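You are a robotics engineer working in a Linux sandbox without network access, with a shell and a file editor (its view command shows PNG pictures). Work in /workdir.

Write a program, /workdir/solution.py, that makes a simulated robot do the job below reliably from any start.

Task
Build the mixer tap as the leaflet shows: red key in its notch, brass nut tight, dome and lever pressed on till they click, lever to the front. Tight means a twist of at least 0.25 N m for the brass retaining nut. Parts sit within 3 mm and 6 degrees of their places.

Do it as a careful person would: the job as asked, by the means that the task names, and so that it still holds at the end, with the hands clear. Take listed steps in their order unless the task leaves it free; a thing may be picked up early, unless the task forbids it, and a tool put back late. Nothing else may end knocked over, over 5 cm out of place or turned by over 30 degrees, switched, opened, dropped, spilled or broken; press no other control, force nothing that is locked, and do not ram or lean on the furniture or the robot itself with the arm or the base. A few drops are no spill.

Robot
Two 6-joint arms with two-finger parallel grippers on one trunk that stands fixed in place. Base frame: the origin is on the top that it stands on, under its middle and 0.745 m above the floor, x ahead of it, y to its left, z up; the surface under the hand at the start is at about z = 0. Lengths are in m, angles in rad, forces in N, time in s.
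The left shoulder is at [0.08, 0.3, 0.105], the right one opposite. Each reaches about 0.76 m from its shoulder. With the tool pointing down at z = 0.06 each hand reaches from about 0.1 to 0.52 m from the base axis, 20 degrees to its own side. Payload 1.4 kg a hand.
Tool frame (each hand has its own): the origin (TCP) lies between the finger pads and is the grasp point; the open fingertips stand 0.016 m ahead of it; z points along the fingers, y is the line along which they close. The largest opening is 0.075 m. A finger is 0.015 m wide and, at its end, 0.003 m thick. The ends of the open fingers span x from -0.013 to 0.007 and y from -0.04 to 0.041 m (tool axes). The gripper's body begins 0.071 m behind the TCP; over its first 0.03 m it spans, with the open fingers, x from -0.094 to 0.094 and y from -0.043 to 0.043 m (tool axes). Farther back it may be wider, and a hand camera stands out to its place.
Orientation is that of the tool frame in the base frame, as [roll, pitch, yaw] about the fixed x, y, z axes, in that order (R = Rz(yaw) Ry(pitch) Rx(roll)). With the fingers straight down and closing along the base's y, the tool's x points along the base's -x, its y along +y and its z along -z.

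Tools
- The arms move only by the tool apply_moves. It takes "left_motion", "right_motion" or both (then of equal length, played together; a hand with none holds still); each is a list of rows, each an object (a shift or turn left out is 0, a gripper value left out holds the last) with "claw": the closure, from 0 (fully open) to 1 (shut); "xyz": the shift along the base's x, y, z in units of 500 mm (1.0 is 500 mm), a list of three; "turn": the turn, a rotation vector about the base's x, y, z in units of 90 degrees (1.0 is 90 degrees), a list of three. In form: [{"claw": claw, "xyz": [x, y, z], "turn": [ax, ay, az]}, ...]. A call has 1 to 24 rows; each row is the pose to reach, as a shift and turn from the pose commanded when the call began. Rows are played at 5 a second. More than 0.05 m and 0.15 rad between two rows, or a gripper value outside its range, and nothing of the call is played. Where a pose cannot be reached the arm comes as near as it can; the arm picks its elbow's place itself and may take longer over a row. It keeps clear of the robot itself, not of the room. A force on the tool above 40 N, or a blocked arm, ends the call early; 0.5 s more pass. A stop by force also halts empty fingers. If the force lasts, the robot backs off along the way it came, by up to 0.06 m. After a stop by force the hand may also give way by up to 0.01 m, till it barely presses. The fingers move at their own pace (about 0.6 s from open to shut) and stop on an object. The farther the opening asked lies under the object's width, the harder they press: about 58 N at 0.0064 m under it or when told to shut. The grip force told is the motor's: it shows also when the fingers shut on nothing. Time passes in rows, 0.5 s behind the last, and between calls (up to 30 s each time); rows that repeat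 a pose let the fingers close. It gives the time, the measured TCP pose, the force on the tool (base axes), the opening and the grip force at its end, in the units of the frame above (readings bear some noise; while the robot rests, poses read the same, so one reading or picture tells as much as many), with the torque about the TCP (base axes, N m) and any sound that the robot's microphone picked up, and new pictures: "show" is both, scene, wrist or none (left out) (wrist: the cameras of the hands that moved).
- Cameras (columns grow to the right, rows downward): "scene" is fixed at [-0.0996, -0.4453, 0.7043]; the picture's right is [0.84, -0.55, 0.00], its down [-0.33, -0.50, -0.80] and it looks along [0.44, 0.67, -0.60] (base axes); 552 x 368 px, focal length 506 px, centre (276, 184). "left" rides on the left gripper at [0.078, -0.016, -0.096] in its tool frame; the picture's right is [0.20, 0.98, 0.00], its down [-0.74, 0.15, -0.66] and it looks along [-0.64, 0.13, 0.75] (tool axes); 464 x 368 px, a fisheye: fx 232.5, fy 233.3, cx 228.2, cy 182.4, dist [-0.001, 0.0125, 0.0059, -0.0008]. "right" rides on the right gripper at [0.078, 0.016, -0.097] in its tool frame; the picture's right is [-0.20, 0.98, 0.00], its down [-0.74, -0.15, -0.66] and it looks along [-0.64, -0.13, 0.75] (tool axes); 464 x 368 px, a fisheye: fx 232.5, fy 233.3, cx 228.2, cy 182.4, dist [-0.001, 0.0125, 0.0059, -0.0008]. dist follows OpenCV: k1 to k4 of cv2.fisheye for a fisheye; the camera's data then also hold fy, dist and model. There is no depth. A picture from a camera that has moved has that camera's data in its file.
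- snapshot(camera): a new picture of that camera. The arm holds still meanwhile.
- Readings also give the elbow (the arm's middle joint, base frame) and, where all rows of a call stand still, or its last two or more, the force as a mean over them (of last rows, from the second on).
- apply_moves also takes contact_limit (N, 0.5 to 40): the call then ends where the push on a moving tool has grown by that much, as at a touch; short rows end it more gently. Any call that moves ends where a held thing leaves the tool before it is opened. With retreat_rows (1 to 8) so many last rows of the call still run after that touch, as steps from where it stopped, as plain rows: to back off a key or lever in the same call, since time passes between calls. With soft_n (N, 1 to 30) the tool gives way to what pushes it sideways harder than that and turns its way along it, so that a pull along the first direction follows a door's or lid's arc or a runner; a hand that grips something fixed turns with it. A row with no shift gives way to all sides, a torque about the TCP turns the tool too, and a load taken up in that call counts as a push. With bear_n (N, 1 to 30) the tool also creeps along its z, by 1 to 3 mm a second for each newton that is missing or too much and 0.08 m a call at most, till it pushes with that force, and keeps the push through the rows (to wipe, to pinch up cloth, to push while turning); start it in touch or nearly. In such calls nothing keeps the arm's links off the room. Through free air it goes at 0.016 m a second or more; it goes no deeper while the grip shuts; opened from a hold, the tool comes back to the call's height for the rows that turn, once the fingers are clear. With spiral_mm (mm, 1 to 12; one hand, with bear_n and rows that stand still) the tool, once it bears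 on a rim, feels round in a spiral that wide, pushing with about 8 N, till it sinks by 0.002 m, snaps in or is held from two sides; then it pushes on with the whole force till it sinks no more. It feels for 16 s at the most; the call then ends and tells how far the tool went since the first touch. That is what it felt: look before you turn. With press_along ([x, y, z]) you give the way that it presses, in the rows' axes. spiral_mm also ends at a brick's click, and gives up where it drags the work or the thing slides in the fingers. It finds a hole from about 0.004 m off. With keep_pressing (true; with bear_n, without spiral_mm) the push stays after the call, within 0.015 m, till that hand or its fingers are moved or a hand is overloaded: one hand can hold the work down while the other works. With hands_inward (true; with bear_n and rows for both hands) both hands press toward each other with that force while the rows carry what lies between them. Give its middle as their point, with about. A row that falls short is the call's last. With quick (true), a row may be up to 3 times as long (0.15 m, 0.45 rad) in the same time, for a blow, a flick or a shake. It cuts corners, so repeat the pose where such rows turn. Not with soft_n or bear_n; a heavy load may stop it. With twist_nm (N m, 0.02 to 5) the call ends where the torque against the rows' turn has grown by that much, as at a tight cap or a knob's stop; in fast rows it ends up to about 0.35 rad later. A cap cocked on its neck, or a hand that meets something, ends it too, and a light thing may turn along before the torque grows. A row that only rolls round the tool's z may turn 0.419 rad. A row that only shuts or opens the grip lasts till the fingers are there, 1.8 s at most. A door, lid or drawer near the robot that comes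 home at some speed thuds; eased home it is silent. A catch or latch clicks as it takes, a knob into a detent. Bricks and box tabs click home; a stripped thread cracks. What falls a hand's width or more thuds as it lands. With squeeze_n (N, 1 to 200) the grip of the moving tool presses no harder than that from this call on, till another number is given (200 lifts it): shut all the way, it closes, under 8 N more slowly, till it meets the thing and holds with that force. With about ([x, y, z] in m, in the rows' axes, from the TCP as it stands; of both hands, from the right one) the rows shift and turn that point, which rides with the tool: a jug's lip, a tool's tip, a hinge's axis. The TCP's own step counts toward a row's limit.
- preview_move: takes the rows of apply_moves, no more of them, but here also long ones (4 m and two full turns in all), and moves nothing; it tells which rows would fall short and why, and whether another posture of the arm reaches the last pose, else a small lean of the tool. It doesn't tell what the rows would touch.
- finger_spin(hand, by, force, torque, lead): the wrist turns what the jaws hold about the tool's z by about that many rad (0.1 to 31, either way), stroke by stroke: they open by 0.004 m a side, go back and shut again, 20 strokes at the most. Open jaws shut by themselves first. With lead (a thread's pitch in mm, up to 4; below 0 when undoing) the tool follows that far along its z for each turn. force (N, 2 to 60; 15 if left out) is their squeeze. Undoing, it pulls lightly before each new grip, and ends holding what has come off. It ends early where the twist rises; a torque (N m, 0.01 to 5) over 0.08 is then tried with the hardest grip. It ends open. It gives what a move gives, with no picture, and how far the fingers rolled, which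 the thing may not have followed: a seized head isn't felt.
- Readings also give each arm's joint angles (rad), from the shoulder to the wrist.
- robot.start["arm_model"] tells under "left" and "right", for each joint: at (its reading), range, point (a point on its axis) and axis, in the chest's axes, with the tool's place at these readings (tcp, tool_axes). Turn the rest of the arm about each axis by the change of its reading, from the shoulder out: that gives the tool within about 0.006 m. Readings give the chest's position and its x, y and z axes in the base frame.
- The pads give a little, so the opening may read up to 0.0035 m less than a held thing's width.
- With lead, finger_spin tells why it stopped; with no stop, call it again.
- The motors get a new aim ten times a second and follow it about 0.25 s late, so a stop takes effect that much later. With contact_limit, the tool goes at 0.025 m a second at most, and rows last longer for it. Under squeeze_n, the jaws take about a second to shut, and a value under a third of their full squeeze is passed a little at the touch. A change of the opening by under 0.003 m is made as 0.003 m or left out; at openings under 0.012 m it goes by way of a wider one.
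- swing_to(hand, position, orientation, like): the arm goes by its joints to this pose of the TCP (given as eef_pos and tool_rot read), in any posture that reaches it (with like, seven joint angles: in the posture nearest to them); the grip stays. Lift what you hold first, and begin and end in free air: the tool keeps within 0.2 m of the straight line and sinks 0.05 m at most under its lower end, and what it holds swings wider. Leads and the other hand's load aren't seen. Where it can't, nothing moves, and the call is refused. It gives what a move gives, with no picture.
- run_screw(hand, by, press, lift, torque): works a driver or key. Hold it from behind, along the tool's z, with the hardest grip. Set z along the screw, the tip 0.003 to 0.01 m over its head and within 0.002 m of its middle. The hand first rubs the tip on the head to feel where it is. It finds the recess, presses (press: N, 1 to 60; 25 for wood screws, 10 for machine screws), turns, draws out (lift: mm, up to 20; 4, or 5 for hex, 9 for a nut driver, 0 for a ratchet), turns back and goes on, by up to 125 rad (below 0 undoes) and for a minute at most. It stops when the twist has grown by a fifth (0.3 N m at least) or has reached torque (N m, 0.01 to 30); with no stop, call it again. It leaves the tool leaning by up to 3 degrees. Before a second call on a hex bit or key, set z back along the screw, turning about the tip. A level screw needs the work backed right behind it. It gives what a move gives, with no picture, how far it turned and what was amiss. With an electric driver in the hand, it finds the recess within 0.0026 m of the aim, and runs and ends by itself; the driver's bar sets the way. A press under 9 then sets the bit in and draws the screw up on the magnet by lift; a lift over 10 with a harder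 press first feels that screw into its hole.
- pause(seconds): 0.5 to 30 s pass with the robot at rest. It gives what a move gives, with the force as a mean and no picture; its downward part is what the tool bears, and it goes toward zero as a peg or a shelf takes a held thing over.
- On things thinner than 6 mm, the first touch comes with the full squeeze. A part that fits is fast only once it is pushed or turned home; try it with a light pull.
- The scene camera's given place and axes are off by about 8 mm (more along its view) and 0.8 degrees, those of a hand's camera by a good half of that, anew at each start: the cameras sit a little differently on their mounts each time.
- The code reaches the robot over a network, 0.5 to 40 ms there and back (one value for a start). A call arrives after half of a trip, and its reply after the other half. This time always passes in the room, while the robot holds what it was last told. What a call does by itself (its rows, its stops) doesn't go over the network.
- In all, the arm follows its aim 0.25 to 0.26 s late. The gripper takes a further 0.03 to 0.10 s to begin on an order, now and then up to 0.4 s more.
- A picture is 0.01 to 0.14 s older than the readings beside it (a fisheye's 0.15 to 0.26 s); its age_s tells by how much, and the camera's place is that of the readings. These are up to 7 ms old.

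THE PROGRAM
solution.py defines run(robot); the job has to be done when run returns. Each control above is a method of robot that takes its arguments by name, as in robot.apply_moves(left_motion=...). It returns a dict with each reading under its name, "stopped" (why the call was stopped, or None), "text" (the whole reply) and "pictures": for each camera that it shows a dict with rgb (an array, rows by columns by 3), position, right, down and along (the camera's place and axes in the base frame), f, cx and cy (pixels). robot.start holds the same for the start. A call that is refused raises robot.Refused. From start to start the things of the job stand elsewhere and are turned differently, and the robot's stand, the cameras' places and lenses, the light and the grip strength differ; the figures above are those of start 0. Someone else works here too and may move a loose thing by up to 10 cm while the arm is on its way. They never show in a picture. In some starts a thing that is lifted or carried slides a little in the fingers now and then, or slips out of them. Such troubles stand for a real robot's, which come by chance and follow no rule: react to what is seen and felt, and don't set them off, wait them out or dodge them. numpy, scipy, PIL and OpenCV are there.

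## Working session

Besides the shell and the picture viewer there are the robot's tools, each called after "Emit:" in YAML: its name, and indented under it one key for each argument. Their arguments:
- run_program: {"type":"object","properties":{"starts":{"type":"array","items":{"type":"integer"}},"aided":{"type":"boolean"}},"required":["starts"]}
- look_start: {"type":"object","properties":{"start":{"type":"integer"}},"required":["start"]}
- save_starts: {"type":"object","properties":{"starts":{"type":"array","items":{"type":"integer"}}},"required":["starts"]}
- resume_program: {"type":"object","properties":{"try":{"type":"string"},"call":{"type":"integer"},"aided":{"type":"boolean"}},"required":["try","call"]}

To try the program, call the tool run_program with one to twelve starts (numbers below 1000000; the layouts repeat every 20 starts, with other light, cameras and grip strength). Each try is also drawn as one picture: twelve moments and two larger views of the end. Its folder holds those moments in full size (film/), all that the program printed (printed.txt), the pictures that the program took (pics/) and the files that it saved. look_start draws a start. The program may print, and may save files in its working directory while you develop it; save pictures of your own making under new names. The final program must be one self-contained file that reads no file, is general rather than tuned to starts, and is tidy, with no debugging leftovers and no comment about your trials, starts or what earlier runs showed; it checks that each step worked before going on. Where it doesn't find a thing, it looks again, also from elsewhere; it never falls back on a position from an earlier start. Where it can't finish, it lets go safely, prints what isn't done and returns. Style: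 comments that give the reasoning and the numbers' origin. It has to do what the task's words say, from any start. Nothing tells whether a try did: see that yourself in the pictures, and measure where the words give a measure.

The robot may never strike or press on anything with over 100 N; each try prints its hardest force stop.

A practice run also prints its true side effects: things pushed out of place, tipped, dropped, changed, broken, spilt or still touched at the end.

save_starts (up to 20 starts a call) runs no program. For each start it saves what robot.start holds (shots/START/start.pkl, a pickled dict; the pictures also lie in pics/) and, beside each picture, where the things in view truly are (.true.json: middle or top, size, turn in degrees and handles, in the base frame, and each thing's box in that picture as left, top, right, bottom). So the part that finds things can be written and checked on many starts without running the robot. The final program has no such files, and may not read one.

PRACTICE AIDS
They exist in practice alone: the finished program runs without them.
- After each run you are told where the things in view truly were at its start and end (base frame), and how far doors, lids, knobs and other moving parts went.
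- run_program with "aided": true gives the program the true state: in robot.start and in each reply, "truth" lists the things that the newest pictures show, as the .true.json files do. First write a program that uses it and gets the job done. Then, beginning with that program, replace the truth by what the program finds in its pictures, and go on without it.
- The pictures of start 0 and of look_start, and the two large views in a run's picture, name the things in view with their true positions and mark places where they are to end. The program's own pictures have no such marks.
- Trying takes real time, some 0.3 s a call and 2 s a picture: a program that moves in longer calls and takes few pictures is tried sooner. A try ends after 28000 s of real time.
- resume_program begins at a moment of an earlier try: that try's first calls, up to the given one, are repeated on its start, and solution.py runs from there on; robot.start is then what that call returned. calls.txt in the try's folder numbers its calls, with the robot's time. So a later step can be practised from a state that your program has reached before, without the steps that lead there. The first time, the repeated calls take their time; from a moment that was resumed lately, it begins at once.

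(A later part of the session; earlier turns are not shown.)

```bash
cd /workdir && cat src/10_math.py src/20_view.py src/30_parts.py
```

```text
import copy
import itertools

import cv2
import numpy as np
from scipy.spatial.transform import Rotation

MM = 0.001
DEG = np.pi / 180
UP = np.array([0.0, 0.0, 1.0])


class Setback(Exception):
    """A step did not work out; the text says what was seen or felt."""


# ---------------------------------------------------------------- poses
# A pose is a 4 x 4 matrix. All helpers also take stacks of them.

def pose_of(position=(0, 0, 0), rotation=None):
    position = np.asarray(position, float)
    rotation = np.eye(3) if rotation is None else rotation
    pose = np.zeros(np.broadcast_shapes(position.shape[:-1], rotation.shape[:-2]) + (4, 4))
    pose[..., :3, :3], pose[..., :3, 3], pose[..., 3, 3] = rotation, position, 1
    return pose


def shift(x=0.0, y=0.0, z=0.0):
    return pose_of(np.stack(np.broadcast_arrays(x, y, z), -1))


def turn(axis, angle):
    """The pose that turns about x (0), y (1) or z (2)."""
    i, j = (axis + 1) % 3, (axis + 2) % 3
    pose = np.tile(np.eye(4), np.shape(angle) + (1, 1))
    pose[..., i, i] = pose[..., j, j] = np.cos(angle)
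    pose[..., j, i], pose[..., i, j] = np.sin(angle), -np.sin(angle)
    return pose


def twist(values):
    """The pose for a shift (first three values) and a rotation vector."""
    values = np.asarray(values, float)
    return pose_of(values[:3], cv2.Rodrigues(values[3:].copy())[0])


def inverse(pose):
    return np.linalg.inv(pose)


def carry(pose, points):
    return np.asarray(points, float) @ np.swapaxes(pose[..., :3, :3], -1, -2) + pose[..., None, :3, 3] \
        if np.ndim(points) > 1 else pose[..., :3, :3] @ np.asarray(points, float) + pose[..., :3, 3]


def gap(start, goal):
    """Shift and rotation vector from one pose to another, in base axes."""
    spin = Rotation.from_matrix(goal[:3, :3] @ start[:3, :3].T).as_rotvec()
    return np.r_[goal[:3, 3] - start[:3, 3], spin]


def moved(pose, change):
    """The pose after a change as gap() gives it."""
    return pose_of(pose[:3, 3] + change[:3], twist(change)[:3, :3] @ pose[:3, :3])


def blend(start, goal, steps):
    change = gap(start, goal)
    return np.array([moved(start, change * k / steps) for k in range(1, steps + 1)])


def yaw_of(pose):
    return np.arctan2(pose[1, 0] - pose[0, 1], pose[0, 0] + pose[1, 1])


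def lean_of(pose):
    return np.arccos(np.clip(pose[2, 2], -1, 1))


def wrap(angle):
    return (angle + np.pi) % (2 * np.pi) - np.pi


def unit(vectors):
    return vectors / (np.linalg.norm(vectors, axis=-1, keepdims=True) + 1e-12)


def length(vectors):
    return np.linalg.norm(vectors, axis=-1)


# ---------------------------------------------------------------- arm kinematics
# Link sizes and joint ranges are those of robot.start["arm_model"], with the
# angles counted from the posture "upper arm upright, fingers straight down".

FINGERS_DOWN = turn(1, np.pi)
SHOULDER = np.array([0.02, 0.0, 0.105])
UPPER_ARM = 0.264
FOREARM = np.array([0.245, 0.0, 0.06])
WRIST_DROP = 0.074
WRIST_TO_TCP = np.array([0.044, 0.0, 0.1663])
JOINT_LOW = np.array([-2.58, -1.536, -1.536, -3.107, -1.536, -2.059])
JOINT_HIGH = np.array([2.58, 2.059, 1.483, -0.035, 1.536, 2.059])


def links(foot, joints):
    """Poses of the five joints from the shoulder on, and of the tool, at these angles."""
    q = np.moveaxis(np.asarray(joints, float), -1, 0)
    shoulder = shift(*foot) @ turn(2, q[0]) @ shift(*SHOULDER) @ turn(1, q[1])
    elbow = shoulder @ shift(z=UPPER_ARM) @ turn(1, q[2])
    pitch = elbow @ shift(*FOREARM) @ turn(1, q[3])
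    side = pitch @ shift(z=-WRIST_DROP) @ turn(0, q[4])
    roll = side @ turn(2, q[5])
    return shoulder, elbow, pitch, side, roll, roll @ FINGERS_DOWN @ shift(*WRIST_TO_TCP)


def tool_at(foot, joints):
    return links(foot, joints)[-1]


def weight_torques(joints):
    """Roughly what the arm's weight loads each joint with (N m): 7 N each at elbow, wrist and hand."""
    frames = links(np.zeros(3), joints)
    weights = [frames[1][..., :3, 3], frames[2][..., :3, 3], carry(frames[5], (-0.02, 0, -0.11))]
    torques = np.zeros(np.shape(joints))
    for k, axis in enumerate((1, 1, 1, 0, 2)):
        for centre in weights[min(k, 2):]:
            torques[..., k + 1] += 7 * (np.cross(UP, centre - frames[k][..., :3, 3]) * frames[k][..., :3, axis]).sum(-1)
    return torques


def joints_for(foot, tool):
    """Joint angles (elbow up) for a tool pose; NaN where it is too far away."""
    centre = carry(tool, -WRIST_TO_TCP) - foot
    swing = np.arctan2(centre[..., 1], centre[..., 0])
    r = turn(2, -swing) @ tool @ FINGERS_DOWN
    pitch = np.arctan2(r[..., 0, 2], r[..., 2, 2])
    side = -np.arcsin(np.clip(r[..., 1, 2], -1, 1))
    roll = np.arctan2(r[..., 1, 0], r[..., 1, 1])
    out = np.hypot(centre[..., 0], centre[..., 1]) + WRIST_DROP * np.sin(pitch) - SHOULDER[0]
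    high = centre[..., 2] + WRIST_DROP * np.cos(pitch) - SHOULDER[2]
    fore = length(FOREARM)
    with np.errstate(invalid="ignore"):
        bend = np.arccos((out ** 2 + high ** 2 - UPPER_ARM ** 2 - fore ** 2) / (2 * UPPER_ARM * fore))
    lift = np.arctan2(out, high) - np.arctan2(fore * np.sin(bend), UPPER_ARM + fore * np.cos(bend))
    elbow = bend - np.arctan2(FOREARM[0], FOREARM[2])
    return np.stack([swing, lift, elbow, pitch - lift - elbow, side, roll], -1)


def joint_room(joints):
    """Least distance of any joint from its end stop; negative where out of reach."""
    return np.nan_to_num(np.minimum(joints - JOINT_LOW, JOINT_HIGH - joints).min(-1), nan=-1.0)


def leaning(heading, lean):
    """Tool orientation whose fingers lean from straight down toward a heading.

    The jaws then close level, and the camera looks from the near side.
    """
    return turn(2, heading) @ turn(1, -np.asarray(lean)) @ FINGERS_DOWN


# ---------------------------------------------------------------- pictures

class View:
    """A picture with the best known pose of its camera (axes: right, down, along)."""

    def __init__(self, picture):
        self.rgb = np.asarray(picture["rgb"])
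        self.focal = np.array([picture["f"], picture.get("fy", picture["f"])])
        self.centre = np.array([picture["cx"], picture["cy"]])
        self.bend = np.r_[picture["dist"][::-1], 1] if picture.get("model") == "fisheye" else None
        u, _, v = np.linalg.svd(np.column_stack([picture[k] for k in ("right", "down", "along")]))
        self.pose = pose_of(picture["position"], u @ v)
        self.hand = self.reading = self.opening = self.tool = None

        # Brightness and two colour differences, doubled: brass and bare board
        # often differ in colour alone.
        red, green, blue = np.moveaxis(cv2.GaussianBlur(self.rgb.astype(np.float32), (0, 0), 0.6), -1, 0)
        grey = (red + green + blue) / 3
        self.tones = np.dstack([grey, red - green, (red + green) / 2 - blue])
        self.in_frame = np.ones(grey.shape, np.uint8)
        if self.bend is not None:
            rows, columns = np.indices(grey.shape)
            self.in_frame[np.hypot(columns - self.centre[0], rows - self.centre[1]) > self.focal[0] * 1.02] = 0
        self.clear = self.in_frame

    @property
    def eye(self):
        return self.pose[:3, 3]

    def project(self, points):
        local = (np.asarray(points, float) - self.eye) @ self.pose[:3, :3]
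        if self.bend is None:
            return self.centre + self.focal * local[..., :2] / np.maximum(local[..., 2:], 1e-6)
        across = length(local[..., :2]) + 1e-12
        angle = np.minimum(np.arctan2(across, local[..., 2]), 1.7)
        return self.centre + self.focal * local[..., :2] * (angle * np.polyval(self.bend, angle ** 2) / across)[..., None]

    def own_rays(self, pixels):
        """Unit rays through pixels, in the camera's axes."""
        flat = (np.asarray(pixels, float) - self.centre) / self.focal
        if self.bend is None:
            return unit(np.concatenate([flat, np.ones_like(flat[..., :1])], -1))
        seen = angle = length(flat)[..., None] + 1e-12
        for _ in range(5):
            angle = seen / np.polyval(self.bend, angle ** 2)
        return np.concatenate([flat * np.sin(angle) / seen, np.cos(angle)], -1)

    def rays(self, pixels):
        return self.own_rays(pixels) @ self.pose[:3, :3].T

    def on_level(self, pixels, height):
        """Where the rays through pixels meet the level plane at this height."""
        rays = self.rays(pixels)
        return self.eye + rays * (height - self.eye[2]) / np.minimum(rays[..., 2:], -1e-3)

    def shows(self, pixels, mask=None):
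        return sample(self.clear if mask is None else mask, pixels, cv2.INTER_NEAREST) > 0


def sample(image, pixels, how=cv2.INTER_LINEAR):
    """The image's values at an array of pixels; zero outside it."""
    flat = np.asarray(pixels, np.float32).reshape(-1, 2)
    count = len(flat)
    # cv2.remap wants a map with sides under 32768.
    grid = np.zeros((count // 1024 + 1, 1024, 2), np.float32)
    grid.reshape(-1, 2)[:count] = flat
    values = cv2.remap(image, grid, None, how)
    return values.reshape((-1,) + image.shape[2:])[:count].reshape(np.shape(pixels)[:-1] + image.shape[2:])


# ---------------------------------------------------------------- shapes
# Every solid gives its contours as seen from an eye (points and directions)
# and tells how far points lie from it.

class Lathe:
    """A solid of revolution about z, from a closed anticlockwise profile.

    The profile's corners are (radius, height) in mm; those with a third
    entry are sharp and show as rings.
    """

    CELL, MARGIN = 0.25, 20

    def __init__(self, profile, pose=None):
        self.pose = np.eye(4) if pose is None else pose
        corners = np.array([corner[:2] for corner in profile], float)
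        sharp = [len(corner) > 2 for corner in profile]
        self.rings = corners[sharp] * MM
        sides = np.roll(corners, -1, 0) - corners
        normals = unit(np.column_stack([sides[:, 1], -sides[:, 0]]))
        smooth = unit(normals + np.roll(normals, 1, 0))
        self.walls = []
        for k, side in enumerate(sides):
            following = (k + 1) % len(sides)
            first = normals[k] if sharp[k] else smooth[k]
            last = normals[k] if sharp[following] else smooth[following]
            if max(first[0], last[0]) > 0.05:
                part = np.linspace(0, 1, int(length(side) / 1.5) + 2)[:, None]
                self.walls.append(((corners[k] + part * side) * MM, unit(first + part * (last - first))))
        self.low = corners[:, 1].min() - self.MARGIN
        cells = np.round((corners - [0, self.low]) / self.CELL).astype(np.int32)
        section = np.zeros(cells.max(0)[::-1] + int(self.MARGIN / self.CELL), np.uint8)
        cv2.fillPoly(section, [cells], 1)
        self.field = (cv2.distanceTransform(1 - section, cv2.DIST_L2, 5)
                      - cv2.distanceTransform(section, cv2.DIST_L2, 5)) * self.CELL * MM

    def contours(self, eye, spacing):
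        points, directions = [np.zeros((0, 3))], [np.zeros((0, 3))]
        for radius, height in self.rings:
            angle = np.linspace(0, 2 * np.pi, max(8, int(2 * np.pi * radius / spacing)), endpoint=False)
            points.append(np.column_stack([radius * np.cos(angle), radius * np.sin(angle), np.full_like(angle, height)]))
            directions.append(np.column_stack([-np.sin(angle), np.cos(angle), 0 * angle]))
        away, bearing = np.hypot(eye[0], eye[1]) + 1e-9, np.arctan2(eye[1], eye[0])
        for places, normals in self.walls:
            # The outline is where the surface's normal is square to the line
            # of sight. Solve for the angle on a fine profile, then thin it out.
            fine = np.linspace(0, len(places) - 1, 12 * len(places))
            r, h, nr, nh = (np.interp(fine, np.arange(len(places)), v) for v in (*places.T, *normals.T))
            cosine = (nr * r + nh * (h - eye[2])) / (np.maximum(nr, 1e-6) * away)
            r, h, nr, nh, cosine = (v[np.abs(cosine) <= 1] for v in (r, h, nr, nh, cosine))
            for hand in (-1, 1) if len(r) > 1 else ():
                angle = bearing + hand * np.arccos(cosine)
                point = np.column_stack([r * np.cos(angle), r * np.sin(angle), h])
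                normal = np.column_stack([nr * np.cos(angle), nr * np.sin(angle), nh])
                direction = unit(np.cross(normal, point - eye))
                run = np.r_[0, np.cumsum(np.abs((np.diff(point, axis=0) * direction[1:]).sum(1)))]
                keep = np.unique(np.searchsorted(run, np.arange(spacing / 2, run[-1], spacing)))
                points.append(point[keep])
                directions.append(direction[keep])
        return np.vstack(points), np.vstack(directions)

    def distance(self, points):
        cells = np.stack([np.hypot(points[..., 0], points[..., 1]) / MM, points[..., 2] / MM - self.low], -1) / self.CELL
        within = np.clip(cells, 0, np.array(self.field.shape[::-1]) - 1)
        return sample(self.field, within, cv2.INTER_NEAREST) + length(cells - within) * self.CELL * MM


class Block:
    """A box between two corners (mm); its edges stop short of rounded corners."""

    def __init__(self, low, high, pose=None, rounded=0.0):
        self.pose = np.eye(4) if pose is None else pose
        self.low, self.high, self.rounded = np.array(low) * MM, np.array(high) * MM, rounded * MM

    def contours(self, eye, spacing):
        points, directions = [], []
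        for axis in range(2 if self.rounded else 3):
            first, last = self.low[axis] + self.rounded, self.high[axis] - self.rounded
            count = max(1, int(round((last - first) / spacing)))
            for sides in itertools.product((self.low, self.high), repeat=2):
                edge = np.empty((count, 3))
                edge[:, axis] = first + (np.arange(count) + 0.5) * (last - first) / count
                for side, other in zip(sides, ((axis + 1) % 3, (axis + 2) % 3)):
                    edge[:, other] = side[other]
                points.append(edge)
                directions.append(np.tile(np.eye(3)[axis], (count, 1)))
        return np.vstack(points), np.vstack(directions)

    def distance(self, points):
        beyond = np.maximum(self.low - points, points - self.high)
        return length(np.maximum(beyond, 0)) + np.minimum(beyond.max(-1), 0)


def rod(start, end, radius):
    """A round bar between two points (mm) whose ends do not show."""
    start, end = np.array(start, float), np.array(end, float)
    along = unit(end - start)
    size = length(end - start)
    axes = np.column_stack([[1, 0, 0], np.cross(along, [1, 0, 0]), along])
    bar = Lathe([(0, 0), (radius, 0, 1), (radius, size, 1), (0, size)], pose_of(start * MM, axes))
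    bar.rings = []
    return bar


def placed(shape, pose):
    """The same solids, moved to a pose."""
    solids = [copy.copy(solid) for solid in shape]
    for solid in solids:
        solid.pose = pose @ solid.pose
    return solids


def distance_to(shape, points):
    """How far points (in the shape's axes) lie from its solids; negative inside."""
    return np.min([solid.distance(carry(inverse(solid.pose), points)) for solid in shape], 0)


def seen_contours(shape, eye, spacing, hiding=()):
    """The contours of a list of solids that an eye can see, in the shape's axes.

    hiding lists other shapes, with their poses in these axes.
    """
    points, directions = [], []
    for solid in shape:
        own, along = solid.contours(carry(inverse(solid.pose), eye), spacing)
        points.append(carry(solid.pose, own))
        directions.append(along @ solid.pose[:3, :3].T)
    points, directions = np.vstack(points), np.vstack(directions)
    # Step toward the eye: finely near by, where the walls are thin.
    steps = np.r_[np.arange(1, 60, 1.2), np.arange(60, 200, 4)] * MM
    sight = points[:, None] + unit(eye - points)[:, None] * np.minimum(steps, length(eye - points)[:, None])[..., None]
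    hidden = distance_to(shape, sight).min(1) < -0.6 * MM
    for other, pose in hiding:
        hidden |= distance_to(other, carry(inverse(pose), sight)).min(1) < -0.6 * MM
    return points[~hidden], directions[~hidden]


# ---------------------------------------------------------------- fitting contours to edges

STEP_PX = 0.5


def across_contours(view, points, directions, place, mask=None):
    """The contour points that the view shows, their pixels, and the normals there."""
    pixels = view.project(place(points))
    along = view.project(place(points + directions * 1e-4)) - pixels
    keep = view.shows(pixels, mask) & (length(along) > 0.005)
    return points[keep], pixels[keep], unit(along[keep])[:, ::-1] * [1, -1]


def edge_peaks(view, pixels, normals, reach, mask=None):
    """Edges across a contour: their offsets (px) and their strengths (0 to 1)."""
    offsets = np.arange(-reach - 1.5, reach + 1.51, STEP_PX)
    line = pixels[:, None] + normals[:, None] * offsets[:, None]
    along = np.column_stack([-normals[:, 1], normals[:, 0]])[:, None]
    strips = np.array([sample(view.tones, line + k * along) for k in (-2, -1, 0, 1, 2)])
    tones = strips.mean(0)
    across = length(tones[:, 2:] - tones[:, :-2])
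    # An edge that runs the contour's way changes across it, not along it.
    lengthwise = length(strips[3:].mean(0) - strips[:2].mean(0))[:, 1:-1] / 3
    slope = np.maximum(across - 0.7 * lengthwise, 0) / (tones[:, 1:-1, 0] + 25)
    before, here, after = slope[:, :-2], slope[:, 1:-1], slope[:, 2:]
    peak = (here > before) & (here >= after) & view.shows(line[:, 2:-2], mask)
    fine = np.clip(0.5 * (before - after) / np.minimum(before - 2 * here + after, -1e-9), -0.5, 0.5)
    # Grain gives slopes of about 0.01, so 0.035 counts as half an edge.
    return offsets[2:-2] + fine * STEP_PX, peak * here ** 2 / (here ** 2 + 0.035 ** 2)


def match_edges(offsets, strengths, slopes, centre, spread, rng, tolerance=0.6):
    """The parameters that lay contour points on edges, and how well each then lies.

    A point moves by slopes @ x pixels. The parameters are scaled so that their
    prior is a unit normal about centre; they are searched within spread of 0.
    """
    order = np.argsort(-strengths, 1)[:, :max(4, offsets.shape[1] // 7)]
    grid = np.arange(offsets.min() - 2, offsets.max() + 2, STEP_PX)
    offsets, strengths = np.take_along_axis(offsets, order, 1), np.take_along_axis(strengths, order, 1)
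    rows = np.arange(len(slopes))
    x, scatter = np.zeros(len(centre)), np.eye(len(centre)) * spread ** 2
    widest = np.percentile(length(slopes), 75) * spread
    # Random search, narrowing as the edges are blurred less.
    for blur in np.geomspace(max(widest / 3, 0.8), 0.8, 6) if widest > 0.8 else ():
        table = (strengths[:, None] * np.exp(-0.5 * ((grid[:, None] - offsets[:, None]) / blur) ** 2)).max(2)
        trials = np.vstack([x, rng.multivariate_normal(x, scatter, 250 * len(x))])
        cells = np.clip(np.rint((trials @ slopes.T - grid[0]) / STEP_PX), 0, len(grid) - 1).astype(int)
        score = table[rows, cells].sum(1) - ((trials - centre) ** 2).sum(1)
        best = trials[np.argsort(-score)[:10 * len(x)]]
        x, scatter = best[0], np.atleast_2d(np.cov(best.T)) * 1.5 + np.eye(len(x)) * 1e-4
    # Then least squares on the nearest edges. Neighbouring points share their
    # errors, so each counts as if it were good to only 1.5 px.
    for blur in np.geomspace(1.0, tolerance, 8):
        support = strengths * np.exp(-0.5 * ((offsets - (slopes @ x)[:, None]) / blur) ** 2)
        nearest = support.argmax(1)
        weighted = slopes.T * support[rows, nearest] / 1.5 ** 2
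        x = np.linalg.solve(weighted @ slopes + np.eye(len(x)), weighted @ offsets[rows, nearest] + centre)
    return x, support[rows, nearest]


def fit_contours(views, contours, place, size, start=None, rounds=3, spread=1.0, whole_frame=False):
    """Fit size parameters (each with a unit normal prior) to the edges in views.

    contours(view, x) gives the points and directions to be matched, and
    place(view, x, points) puts such points into the base frame. Returns the
    parameters and the support (0 to 1) of each point, view by view.
    """
    rng = np.random.default_rng(0)
    x = np.zeros(size) if start is None else np.array(start, float)
    for _ in range(rounds):
        seen = []
        for view in views:
            points, pixels, normals = across_contours(view, *contours(view, x), lambda p: place(view, x, p),
                                                      view.in_frame if whole_frame else None)
            slopes = np.column_stack([((view.project(place(view, x + 1e-3 * e, points)) - pixels) * normals).sum(1)
                                      for e in np.eye(size)]) / 1e-3
            seen.append((pixels, normals, slopes))
        slopes = np.vstack([entry[2] for entry in seen])
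        if len(slopes) < 10:
            return x, [np.zeros(0) for _ in views]
        reach = np.ceil(np.clip(2.5 * spread * np.percentile(length(slopes), 90), 3, 40))
        peaks = [edge_peaks(view, pixels, normals, reach, view.in_frame if whole_frame else None)
                 for view, (pixels, normals, _) in zip(views, seen)]
        step, support = match_edges(*(np.vstack(part) for part in zip(*peaks)), slopes, -x, spread, rng)
        x = x + step
        spread *= 0.3
    return x, np.split(support, np.cumsum([len(entry[0]) for entry in seen])[:-1])


def fit_shape(views, shape, guess, doubt, hiding=(), rider=None, heading=0.0, spacing_px=2.5):
    """The pose of a shape near a guess, and the share of its contours that show.

    doubt gives how far off the guess may be: three shifts and three turns in
    the shape's own axes (turned by heading about its z), zero for what is
    known. If the shape rides on something, rider(view) gives that thing's
    pose and the guess is relative to it.
    """
    basis = np.kron(np.eye(2), turn(2, heading)[:3, :3]) @ np.diag(doubt)[:, np.flatnonzero(doubt)]

    def pose_in(view, x):
        return (np.eye(4) if rider is None else rider(view)) @ guess @ twist(basis @ x)

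    def contours(view, x):
        back = inverse(pose_in(view, x))
        eye = carry(back, view.eye)
        return seen_contours(shape, eye, spacing_px * length(eye) / view.focal[0],
                             [(other, back @ pose) for other, pose in hiding])

    x, support = fit_contours(views, contours, lambda view, x, points: carry(pose_in(view, x), points),
                              basis.shape[1])
    support = np.concatenate(support)
    return guess @ twist(basis @ x), support.sum() / max(len(support), 30)


# ---------------------------------------------------------------- the parts
# Sizes in mm, measured in close pictures. A part's origin is the middle of its
# underside and its front (tube, key, blade) points along -y. The tap's origin
# is the middle of the brass body's upper rim, its notch toward -y.

BOARD_Z = 9 * MM
RIM_Z = 144 * MM
SLAB = [Block((-125, -130.3, -133), (125, 39.7, -105), rounded=12)]
BODY = [Lathe([(0, -105), (28.4, -105, 1), (28.4, -102), (26.5, -100), (26.5, -77, 1), (20.8, -77, 1), (20.8, -15, 1),
               (20.7, -0.4, 1), (18, -0.4, 1), (18, -35, 1), (0, -35)])]


class Part:
    """A loose part: its shape, where the pads take it and where it belongs."""

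    def __init__(self, name, shape, width, tip, seat, entry, keyed, bulk):
        self.name, self.shape, self.keyed = name, shape, keyed
        self.width = width * MM     # across the round where the pads take it
        self.gape = (width + 19) * MM       # opening of the jaws on their way to it
        self.tip = tip * MM         # height of the pads' ends on it
        self.seat = seat * MM       # height of its underside over the rim when it is home
        self.entry = entry * MM     # the same where it first can meet the tap
        self.bulk = np.array(bulk) * MM     # balls (x, y, z, radius) that cover it


SPOUT = Part("spout", [Lathe([(21.45, 0, 1), (25.6, 0, 1), (25.6, 59.5, 1), (21.45, 59.5, 1)]),
                       rod((0, -27, 29), (0, -155, 82), 9), rod((0, -178, 80), (0, -178, 52), 9)],
             width=51, tip=26, seat=-77, entry=0, keyed=True,
             bulk=[(0, 0, 18, 29), (0, 0, 40, 29), (0, -178, 58, 13), (0, -172, 79, 13)]
             + [(0, -y, 16 + 0.42 * y, 12) for y in range(40, 160, 16)])
CARTRIDGE = Part("cartridge", [Lathe([(0, 0), (17.6, 0, 1), (17.6, 9, 1), (17.6, 34, 1), (11.6, 34, 1), (11.6, 49, 1), (0, 49)]),
                               Block((-4, -4.9, 49), (4, 4.9, 66.5)), Block((-2.8, -20.3, 22), (2.8, -17, 32))],
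                 width=23, tip=41, seat=-35, entry=0, keyed=True, bulk=[(0, 0, 17, 23), (0, 0, 50, 17)])
NUT = Part("nut", [Lathe([(21.3, 0, 1), (23.7, 0, 1), (23.7, 13.2, 1), (11.8, 13.2, 1), (11.8, 10.2, 1), (21.3, 10.2)])],
           width=48, tip=6.5, seat=-11, entry=22, keyed=False, bulk=[(x, y, 8, 13) for x in (-10, 10) for y in (-10, 10)])
DOME = Part("dome", [Lathe([(24.8, 0, 1), (27.7, 0, 1), (27.7, 14.5), (27, 17.5), (25, 21), (21.3, 24.3), (17, 26.7),
                            (12.4, 28, 1), (12.4, 19.7, 1), (24.8, 17)])],
            width=55, tip=7, seat=-16, entry=20, keyed=False, bulk=[(x, y, 15, 17) for x in (-10, 10) for y in (-10, 10)])
LEVER = Part("lever", [Lathe([(0, 0), (20.2, 0, 1), (20.2, 18.9), (19.4, 21.9), (14, 24.8), (7, 25.9), (0, 26.2)]),
                       Block((-8.8, -82, -2.4), (8.8, 0, 2.4), shift(0, -20 * MM, 20 * MM) @ turn(0, -0.11))],
             width=40, tip=8, seat=16, entry=32, keyed=True,
             bulk=[(0, 0, 16, 21)] + [(0, -y, 18 + 0.11 * y, 11) for y in range(30, 100, 13)])
PARTS = [SPOUT, CARTRIDGE, NUT, DOME, LEVER]

# The kit board (origin: the middle of its top, x ahead) with its rests, and the
# leaflet that leans back just behind it.
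BOARD = [Block((-155, -420, -9), (155, 420, 0))]
MAT = [Block((-115, -135, 0), (75, 135, 2))]
RESTS = [Lathe([(0, 0), (19.5, 0, 1), (19.5, 15, 1), (0, 15)], shift(60 * MM, 250 * MM)),
         Block((-76, 230, 0), (-64, 270, 55)), Block((-96, -230, 0), (-84, -190, 20))]
LEAFLET = [Block((0, -600, -50), (300, 600, 340), shift(162 * MM) @ turn(1, 25 * DEG))]
# The board's level less the 4 mm by which fingertips may come nearer to it than
# to other things, and the camera's pole.
ROOM = [Block((-500, -900, -100), (900, 900, 5)), Block((-100, -50, 0), (50, 50, 700))]
```

```bash
cd /workdir && cat src/40_calib.py src/50_rig.py src/60_survey.py
```

```text
# ---------------------------------------------------------------- the hands' true places
# The motors' readings are off by about a degree a joint and the cameras sit
# up to a centimetre from their given places. Both are measured from pictures.

# Edges of one finger as its camera sees them (mm, tool axes, y from the pad
# outward), each with the number of points to match.
FINGER_EDGES = [((-12, 0, 4.6), (-43.5, 0, -40.5), 24), ((-12, 0, 4.6), (-4.9, 0, 12.4), 2),
                ((-4.9, 0, 12.4), (8.3, 0.3, 16), 2), ((8.3, 0.3, 16), (7.8, 6.2, -14.8), 10),
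                ((7.8, 6.2, -14.8), (8.8, 17.9, -45.5), 20), ((5.6, 0, 9.5), (11.4, 0, -50.5), 14)]
# The finger's end and its root as convex pieces, and the rail it runs on.
FINGER_PIECES = [[(8, 0, 16), (-5, 0, 12.5), (-12, 0, 4.6), (-26, 0, -15), (8, 6.2, -15), (8, 0, -15)],
                 [(-26, 0, -15), (8, 6.2, -15), (8, 0, -15), (-64, 0, -70), (13, 0, -72), (13, 30, -72), (9, 26, -60)]]
RAIL = list(itertools.product((-70, 20), (-62, 62), (-66, -140)))


def both_fingers(points, opening):
    return np.vstack([points + [0, opening / 2, 0], points * [1, -1, 1] - [0, opening / 2, 0]])


def pairs_between(corners, count):
    """Points on all lines between the corners (mm) of a convex piece."""
    part = np.linspace(0, 1, count)[:, None]
    return np.vstack([a + part * (b - a) for a, b in itertools.combinations(np.array(corners) * MM, 2)])


class Hand:
    """What is known of one arm: where its tool and camera truly are for a reading."""

    def __init__(self, side, start):
        self.side = side
        first_axis = np.array(start["arm_model"][side]["point"][0]) + start["chest position"]
        self.foot = np.array([first_axis[0], first_axis[1], start["chest position"][2] - SHOULDER[2]])
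        self.mount = inverse(self.reading(start)) @ View(start["pictures"][side]).pose
        self.offsets, self.give, self.base = np.zeros(6), np.zeros(6), np.eye(4)

    def reading(self, reply):
        rotation = Rotation.from_euler("xyz", reply[self.side + "_tool_rot"]).as_matrix()
        return pose_of(reply[self.side + "_eef_pos"], rotation)

    def joint_error(self, joints):
        """True minus read angles: fixed offsets, and sag under the arm's weight."""
        return self.offsets + self.give * weight_torques(joints)

    def true_links(self, joints):
        return [self.base @ frame for frame in links(self.foot, joints + self.joint_error(joints))]

    def true_tool(self, reading):
        return self.true_links(joints_for(self.foot, reading))[-1]

    def joints_to_reach(self, tool):
        """The joint readings at which the tool truly has this pose."""
        joints = joints_for(self.foot, inverse(self.base) @ tool)
        return joints - self.joint_error(joints - self.offsets)

    def place(self, view):
        """Give a picture of this hand's camera its pose, and mask the fingers in it."""
        view.tool = self.true_tool(view.reading)
        view.pose = view.tool @ self.mount
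        pieces = [pairs_between(RAIL, 12)]
        for piece in FINGER_PIECES:
            pieces += np.split(both_fingers(pairs_between(piece, 6), view.opening), 2)
        covered = np.zeros_like(view.in_frame)
        for piece in pieces:
            outline = cv2.convexHull(np.rint(view.project(carry(view.tool, piece))).astype(np.int32))
            cv2.fillConvexPoly(covered, outline, 1)
        view.clear = view.in_frame * (1 - cv2.dilate(covered, np.ones((5, 5), np.uint8)))

    def find_mount(self, views):
        """Shift the camera on its mount till the fingers' edges lie where the views show them."""
        points, directions = [], []
        for first, last, count in FINGER_EDGES:
            first, last = np.array(first) * MM, np.array(last) * MM
            points.append(first + (np.arange(count)[:, None] + 0.5) / count * (last - first))
            directions.append(np.tile(unit(last - first), (count, 1)))
        points, directions = np.vstack(points), np.vstack(directions)
        for view in views:
            self.place(view)
        doubt = 6 * MM
        x, support = fit_contours(
            views, lambda view, x: (both_fingers(points, view.opening), both_fingers(directions, 0)),
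            lambda view, x, places: carry(view.tool, places - x * doubt), 3, whole_frame=True)
        self.mount = shift(*x * doubt) @ self.mount
        for view in views:
            self.place(view)
        return np.concatenate(support).mean()


def features_of(view):
    """Rays (camera axes) and descriptors of the picture's distinctive spots."""
    grey = (255 * (view.tones[..., 0] / 255) ** 0.6).astype(np.uint8)
    grey = cv2.createCLAHE(2.0, (6, 6)).apply(grey)
    mask = cv2.erode(view.clear, np.ones((9, 9), np.uint8))
    spots, descriptors = cv2.SIFT_create(700, contrastThreshold=0.012).detectAndCompute(grey, mask)
    if len(spots) < 2:
        return np.zeros((2, 3)), np.zeros((2, 128))
    # OpenCV's SIFT works on a doubled picture and reports 0.25 px too much.
    return view.own_rays(np.array([spot.pt for spot in spots]) - 0.25), unit(np.sqrt(descriptors))


def matched_rays(views):
    """Rows of (view, other view, ray, other ray) that seem to show the same spot."""
    features = [features_of(view) for view in views]
    rows = [np.zeros((0, 8))]
    for i, j in itertools.combinations(range(len(views)), 2):
        likeness = features[i][1] @ features[j][1].T
        best = likeness.argmax(1)
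        second, first = np.sqrt(2.0001 - 2 * np.partition(likeness, -2, 1)[:, -2:].T)
        own = np.flatnonzero((likeness.argmax(0)[best] == np.arange(len(best))) & (first < 0.78 * second))
        a, b = features[i][0][own], features[j][0][best[own]]
        base = views[j].eye - views[i].eye
        skew = (np.cross(unit(base), a @ views[i].pose[:3, :3].T) * (b @ views[j].pose[:3, :3].T)).sum(1)
        keep = np.flatnonzero(np.abs(skew) < 0.15)
        if len(keep) >= 8 and length(base) > 0.02:
            keep = keep[np.argsort(first[own][keep])[:80]]
            rows.append(np.column_stack([np.tile([i, j], (len(keep), 1)), a[keep], b[keep]]))
    return np.vstack(rows)


# What is sought of an arm, as (usual value, scatter), measured on this robot:
# the six joints' offsets, their give (rad per N m), the camera's turn on its
# mount, and the shift and tilt of the arm's foot.
UNKNOWNS = np.vstack([np.array([(0, 0.7), (0, 0.8), (1.3, 0.8), (-0.7, 2.4), (0, 1.5), (0, 2)]) * DEG,
                      [(0, 0), (0.0003, 0.0007), (0.0005, 0.002), (0.002, 0.007), (0.02, 0.008), (0.007, 0.02)],
                      np.array([(0, 0.35)] * 3) * DEG, np.array([(4.5, 12), (0, 4), (-1, 4)]) * MM,
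                      np.array([(0, 0.3), (-1.2, 0.5), (0, 0)]) * DEG])
# In usual working postures the fingertips lie only some millimetres from their reading.
USUAL = joints_for(np.zeros(3), shift([0.24, 0.34, 0.3, 0.3], [0, 0, -0.15, 0.15], [0.04, 0.11, 0.08, 0.08]) @ FINGERS_DOWN)
TIP_DOUBT = np.array([4, 5, 3]) * MM
PLAY = 0.1 * DEG


def calibrate(hands, views):
    """Fit the arms' errors so that the rays to the same spot meet in all views.

    A camera turns about the fingertips, which find_mount has pinned, and each
    view has the play of the joints to itself. Returns the number of matches
    that then agree within a pixel.
    """
    spots = matched_rays(views)
    first, second = spots[:, :2].T.astype(int)
    mounts = [hand.mount for hand in hands]
    joints = np.array([joints_for(view.hand.foot, view.reading) for view in views])
    shared = len(hands) * len(UNKNOWNS)

    def cameras(x):
        poses = np.zeros((len(views), 4, 4))
        played = joints + x[shared:].reshape(-1, 6) * PLAY
        for hand, mount, scaled in zip(hands, mounts, x[:shared].reshape(len(hands), -1)):
            hand.offsets, hand.give, swivel, stand = np.split(UNKNOWNS[:, 0] + scaled * UNKNOWNS[:, 1], [6, 12, 15])
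            hand.mount = twist(np.r_[0, 0, 0, swivel]) @ mount
            hand.base = shift(*hand.foot) @ twist(stand) @ shift(*-hand.foot)
            own = np.array([view.hand is hand for view in views])
            poses[own] = hand.true_links(played[own])[-1] @ hand.mount
        return poses

    def misses(x):
        """By how many pixels the rays miss each other, then how far the fingertips are off."""
        poses = cameras(x)
        a = np.einsum("nij,nj->ni", poses[first, :3, :3], spots[:, 2:5])
        b = np.einsum("nij,nj->ni", poses[second, :3, :3], spots[:, 5:8])
        base = unit(poses[second, :3, 3] - poses[first, :3, 3])
        across_a, across_b = np.cross(base, a), np.cross(base, b)
        skew = (across_a * b).sum(1) / np.sqrt((across_a ** 2 + across_b ** 2).sum(1))
        tips = [(hand.true_links(USUAL)[-1] - tool_at(hand.foot, USUAL))[:, :3, 3] / TIP_DOUBT for hand in hands]
        return np.r_[skew * views[0].focal[0], np.ravel(tips)]

    x = np.zeros(shared + 6 * len(views))
    # Gauss-Newton steps that heed a match less and less beyond a narrowing tolerance (px).
    for tolerance in (12, 8, 5, 3, 2, 1.4, 1, 0.6, 0.6):
        miss, step = misses(x), np.zeros(len(x))
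        slopes = np.column_stack([misses(x + 1e-4 * e) - miss for e in np.eye(len(x))]) / 1e-4
        for _ in range(6):
            weights = np.ones(len(miss))
            weights[:len(spots)] = 1 / (tolerance ** 2 + (miss + slopes @ step)[:len(spots)] ** 2)
            weighted = slopes.T * weights
            step = -np.linalg.solve(weighted @ slopes + np.eye(len(x)), weighted @ miss + x)
        x = x + step
    agreeing = int((np.abs(misses(x)[:len(spots)]) < 1).sum())
    for view, pose in zip(views, cameras(x)):
        view.hand.place(view)
        view.pose, view.tool = pose, pose @ inverse(view.hand.mount)
    return agreeing


# ---------------------------------------------------------------- keeping clear

# Balls (x, y, z, radius in mm, tool axes) that cover one finger (y from its pad
# outward), and the gripper's body with its motor, the camera and its stalk.
FINGER_BALLS = np.array([(3, 2, 11, 5), (-4, 2, 8, 5), (3, 3, 1, 5), (-5, 3, 0, 5), (-12, 3, -3, 5), (1, 4, -12, 8),
                         (-17, 3, -14, 7), (0, 8, -29, 11), (-24, 6, -29, 11), (-1, 12, -52, 17), (-36, 10, -52, 19)]) * MM
HAND_BALLS = np.array([(x, y, -93, 27) for x in (-68, -37, -6) for y in (-32, 0, 32)]
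                      + [(-44, 0, -130, 45), (-44, 0, -170, 48), (25, 0, -118, 20), (55, 0, -112, 20),
                         (85, 16, -104, 24), (85, -16, -104, 24)]) * MM
LINK_RADIUS = 0.05


def arm_balls(hand, joints, opening, load=None):
    """Centres (base frame) and radii of balls that cover an arm and its load."""
    _, elbow, wrist, _, _, tool = hand.true_links(joints)
    own = [np.column_stack([both_fingers(FINGER_BALLS[:, :3], opening), np.tile(FINGER_BALLS[:, 3], 2)]), HAND_BALLS]
    if load is not None:
        own.append(load)
    own = np.vstack(own)
    part = np.linspace(0, 1, 5)[:, None]
    forearm = elbow[..., None, :3, 3] * (1 - part) + wrist[..., None, :3, 3] * part
    return (np.concatenate([carry(tool, own[:, :3]), forearm], -2), np.r_[own[:, 3], np.full(len(part), LINK_RADIUS)])


def clearance(things, centres, radii):
    """The least distance between balls and things, given as (shape, pose)."""
    least = np.full(centres.shape[:-2], np.inf)
    for shape, pose in things:
        least = np.minimum(least, (distance_to(shape, carry(inverse(pose), centres)) - radii).min(-1))
    return least


# ---------------------------------------------------------------- moving

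OPEN = 0.075
JOINT_MARGIN = 0.07     # the command runs ahead of the sagging arm by about this much


class Rig:
    """The robot, moved and read in true poses."""

    def __init__(self, robot):
        self.robot, self.reply = robot, robot.start
        self.hands = [Hand(side, robot.start) for side in ("left", "right")]
        self.rng = np.random.default_rng(0)

    def call(self, name, **arguments):
        self.reply = getattr(self.robot, name)(**arguments)
        return self.reply

    def other(self, hand):
        return self.hands[hand is self.hands[0]]

    def tool(self, hand):
        return hand.true_tool(hand.reading(self.reply))

    def joints(self, hand):
        return joints_for(hand.foot, hand.reading(self.reply))

    def opening(self, hand):
        return self.reply[hand.side + "_gripper_width"]

    def force(self, hand):
        return np.array(self.reply[hand.side + "_contact_force"])

    def torque(self, hand):
        return np.array(self.reply[hand.side + "_moment"])

    def view_of(self, hand, picture):
        view = View(picture)
        view.hand, view.reading, view.opening = hand, hand.reading(self.reply), self.opening(hand)
        hand.place(view)
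        return view

    def look(self, hand):
        """A picture, after rows that stand still: it is a quarter second older than its reading."""
        self.call("apply_moves", **{hand.side + "_motion": [{}] * 2}, show="wrist")
        return self.view_of(hand, self.reply["pictures"][hand.side])

    def play(self, hand, path, **options):
        """Run through joint angles, one set a row; True unless something stopped it.

        Rows count from the last command, and these are reckoned from the last
        reading: so whatever the arm lags behind its command is made up for.
        """
        poses = tool_at(hand.foot, np.asarray(path))
        origin = hand.reading(self.reply)
        for first in range(0, len(poses), 24):
            batch = poses[first:first + 24]
            changes = [gap(origin, pose) for pose in batch]
            rows = [{"xyz": list(change[:3] / 0.5), "turn": list(change[3:] / (90 * DEG))} for change in changes]
            if self.call("apply_moves", **{hand.side + "_motion": rows}, **options)["stopped"]:
                return False
            origin = batch[-1]
        return True

    def line(self, hand, goal, step=0.03, angle=0.12):
        """Joint angles along the straight way from the tool's pose to a goal."""
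        start = self.tool(hand)
        change = gap(start, goal)
        steps = int(max(length(change[:3]) / step, length(change[3:]) / angle)) + 1
        return hand.joints_to_reach(blend(start, goal, steps))

    def glide(self, hand, goal, step=0.03, angle=0.12, **options):
        path = self.line(hand, goal, step, angle)
        if joint_room(path).min() < 0:
            raise Setback("the %s arm cannot reach along that way" % hand.side)
        return self.play(hand, path, **options)

    def settle(self, hand, goal, within=0.7 * MM, tries=5):
        """Glide to a goal and correct till friction has let the tool get there."""
        for attempt in range(tries):
            change = gap(self.tool(hand), goal)
            if length(change[:3] * [1, 1, 0.5]) < within and length(change[3:]) < 0.6 * DEG:
                break
            if not self.glide(hand, moved(self.tool(hand), change * (1 if attempt < 2 else 0.7))):
                return False
        return True

    def jaws(self, hand, opening, squeeze=200):
        claw = float(np.clip(1 - opening / OPEN, 0, 1))
        self.call("apply_moves", **{hand.side + "_motion": [{"claw": claw}] * 2}, squeeze_n=squeeze)
        return self.opening(hand)

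    def sweep(self, hand, start, goal):
        """Joint angles from start to goal, in steps that are short enough for rows."""
        tools = tool_at(hand.foot, np.linspace(start, goal, 13))
        steps = np.array([gap(a, b) for a, b in zip(tools, tools[1:])])
        count = int(12 * max(length(steps[:, :3]).max() / 0.035, length(steps[:, 3:]).max() / 0.12)) + 1
        return np.linspace(start, goal, count + 1)[1:]

    def room(self, hand, joints, things, opening=None, load=None):
        """Clearance of an arm from things and from the other arm."""
        centres, radii = arm_balls(hand, joints, self.opening(hand) if opening is None else opening, load)
        idle = self.other(hand)
        others, sizes = (part[2 * len(FINGER_BALLS) - 1::2] for part in arm_balls(idle, self.joints(idle), OPEN))
        # The robot itself refuses to bring its arms within some centimetres.
        apart = (length(centres[..., ::3, None, :] - others) - sizes - radii[::3, None]).min((-1, -2)) - 0.05
        return np.minimum(clearance(things, centres, radii), apart)

    def travel(self, hand, goal, things, load=None):
        """Take the arm to joint angles, round whatever is in the way."""
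        start = self.joints(hand)
        ends = self.room(hand, np.array([start, goal]), things, load=load)

        def slack(stops):
            path = np.vstack([np.linspace(a, b, 16) for a, b in zip(stops, stops[1:])])
            tcp = tool_at(hand.foot, path)[:, :3, 3]
            # Keep 25 mm off, or as much as the nearer end of the way allows.
            wanted = np.minimum(0.025, np.minimum(ends[0] + 0.3 * length(tcp - tcp[0]),
                                                  ends[1] + 0.3 * length(tcp - tcp[-1]))) - 0.002
            return (self.room(hand, path, things, load=load) - wanted).min()

        ways = [[start, goal]]
        for spread in np.linspace(0, 1, 150):
            # Stops on the way are the ends, or what lies between, with the forearm raised.
            parts = np.sort(self.rng.uniform(-0.3, 1.3, self.rng.integers(1, 3))).clip(0, 1)
            stops = start + parts[:, None] * (goal - start) + self.rng.normal(size=(len(parts), 6)) * 0.3 * spread
            stops += np.outer(self.rng.uniform(0.1, 0.25 + 0.7 * spread, len(parts)), [0, -0.3, -0.8, 0.5, 0, 0])
            ways.append([start, *np.clip(stops, JOINT_LOW + 0.1, JOINT_HIGH - 0.1), goal])
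        way = next((stops for stops in ways if slack(stops) >= 0), None)
        if way is None:
            raise Setback("the %s arm finds no clear way" % hand.side)
        if not self.play(hand, np.vstack([self.sweep(hand, a, b) for a, b in zip(way, way[1:])])):
            raise Setback("the %s arm was stopped on its way: %s" % (hand.side, self.reply["stopped"]))


# ---------------------------------------------------------------- the first look round

# Postures of the left arm that keep the hand above 0.19 m, over the tallest
# part, and together show the whole board from several sides. The first is also
# where an idle arm waits, well off to its own side.
SURVEY = np.array([[0.69, -0.04, -0.13, -0.14, -0.28, -1.7], [-0.87, 0.08, -0.21, -0.18, 0.29, 0.61],
                   [-0.32, 0.21, -0.18, -0.6, -1.19, 1.28], [-0.11, 0.56, -0.73, -0.3, -0.95, 1.67],
                   [0.0, -0.1, -0.95, -0.13, -1.08, 1.29], [0.34, -0.16, -0.23, -0.22, 0.26, 1.66]])
MIRROR = np.array([-1, 1, 1, 1, -1, -1])
UNKNOWN = [([Block((-500, -900, -100), (900, 900, 150))], np.eye(4))]


def postures(hand):
    return SURVEY * (MIRROR if hand.side == "right" else 1)


def rise(rig, hand, height):
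    """Take the TCP straight up, tipping the fingers outward as far as the arm needs."""
    start = rig.tool(hand)
    out = np.arctan2(*(start[:2, 3] - hand.foot[:2])[::-1])
    axis = np.array([np.sin(out), -np.cos(out), 0])
    path, tip = [], 0.0
    for lift in np.linspace(0, height - start[2, 3], int((height - start[2, 3]) / 0.015) + 2)[1:]:
        tips = tip + np.arange(0, 0.13, 0.01)
        joints = hand.joints_to_reach(np.array([moved(start, np.r_[0, 0, lift, axis * t]) for t in tips]))
        best = np.argmax(np.minimum(joint_room(joints), JOINT_MARGIN))
        tip = tips[best]
        path.append(joints[best])
    return rig.play(hand, path)


def survey(rig):
    """Pictures of the whole board from both hands' cameras."""
    views = [rig.view_of(hand, rig.robot.start["pictures"][hand.side]) for hand in rig.hands]
    for hand in rig.hands:
        rise(rig, hand, 0.2)
        rig.travel(hand, postures(hand)[0], UNKNOWN)
    for hand in rig.hands:
        for joints in np.roll(postures(hand), -1, 0):
            rig.travel(hand, joints, UNKNOWN)
            views.append(rig.look(hand))
    return views
```

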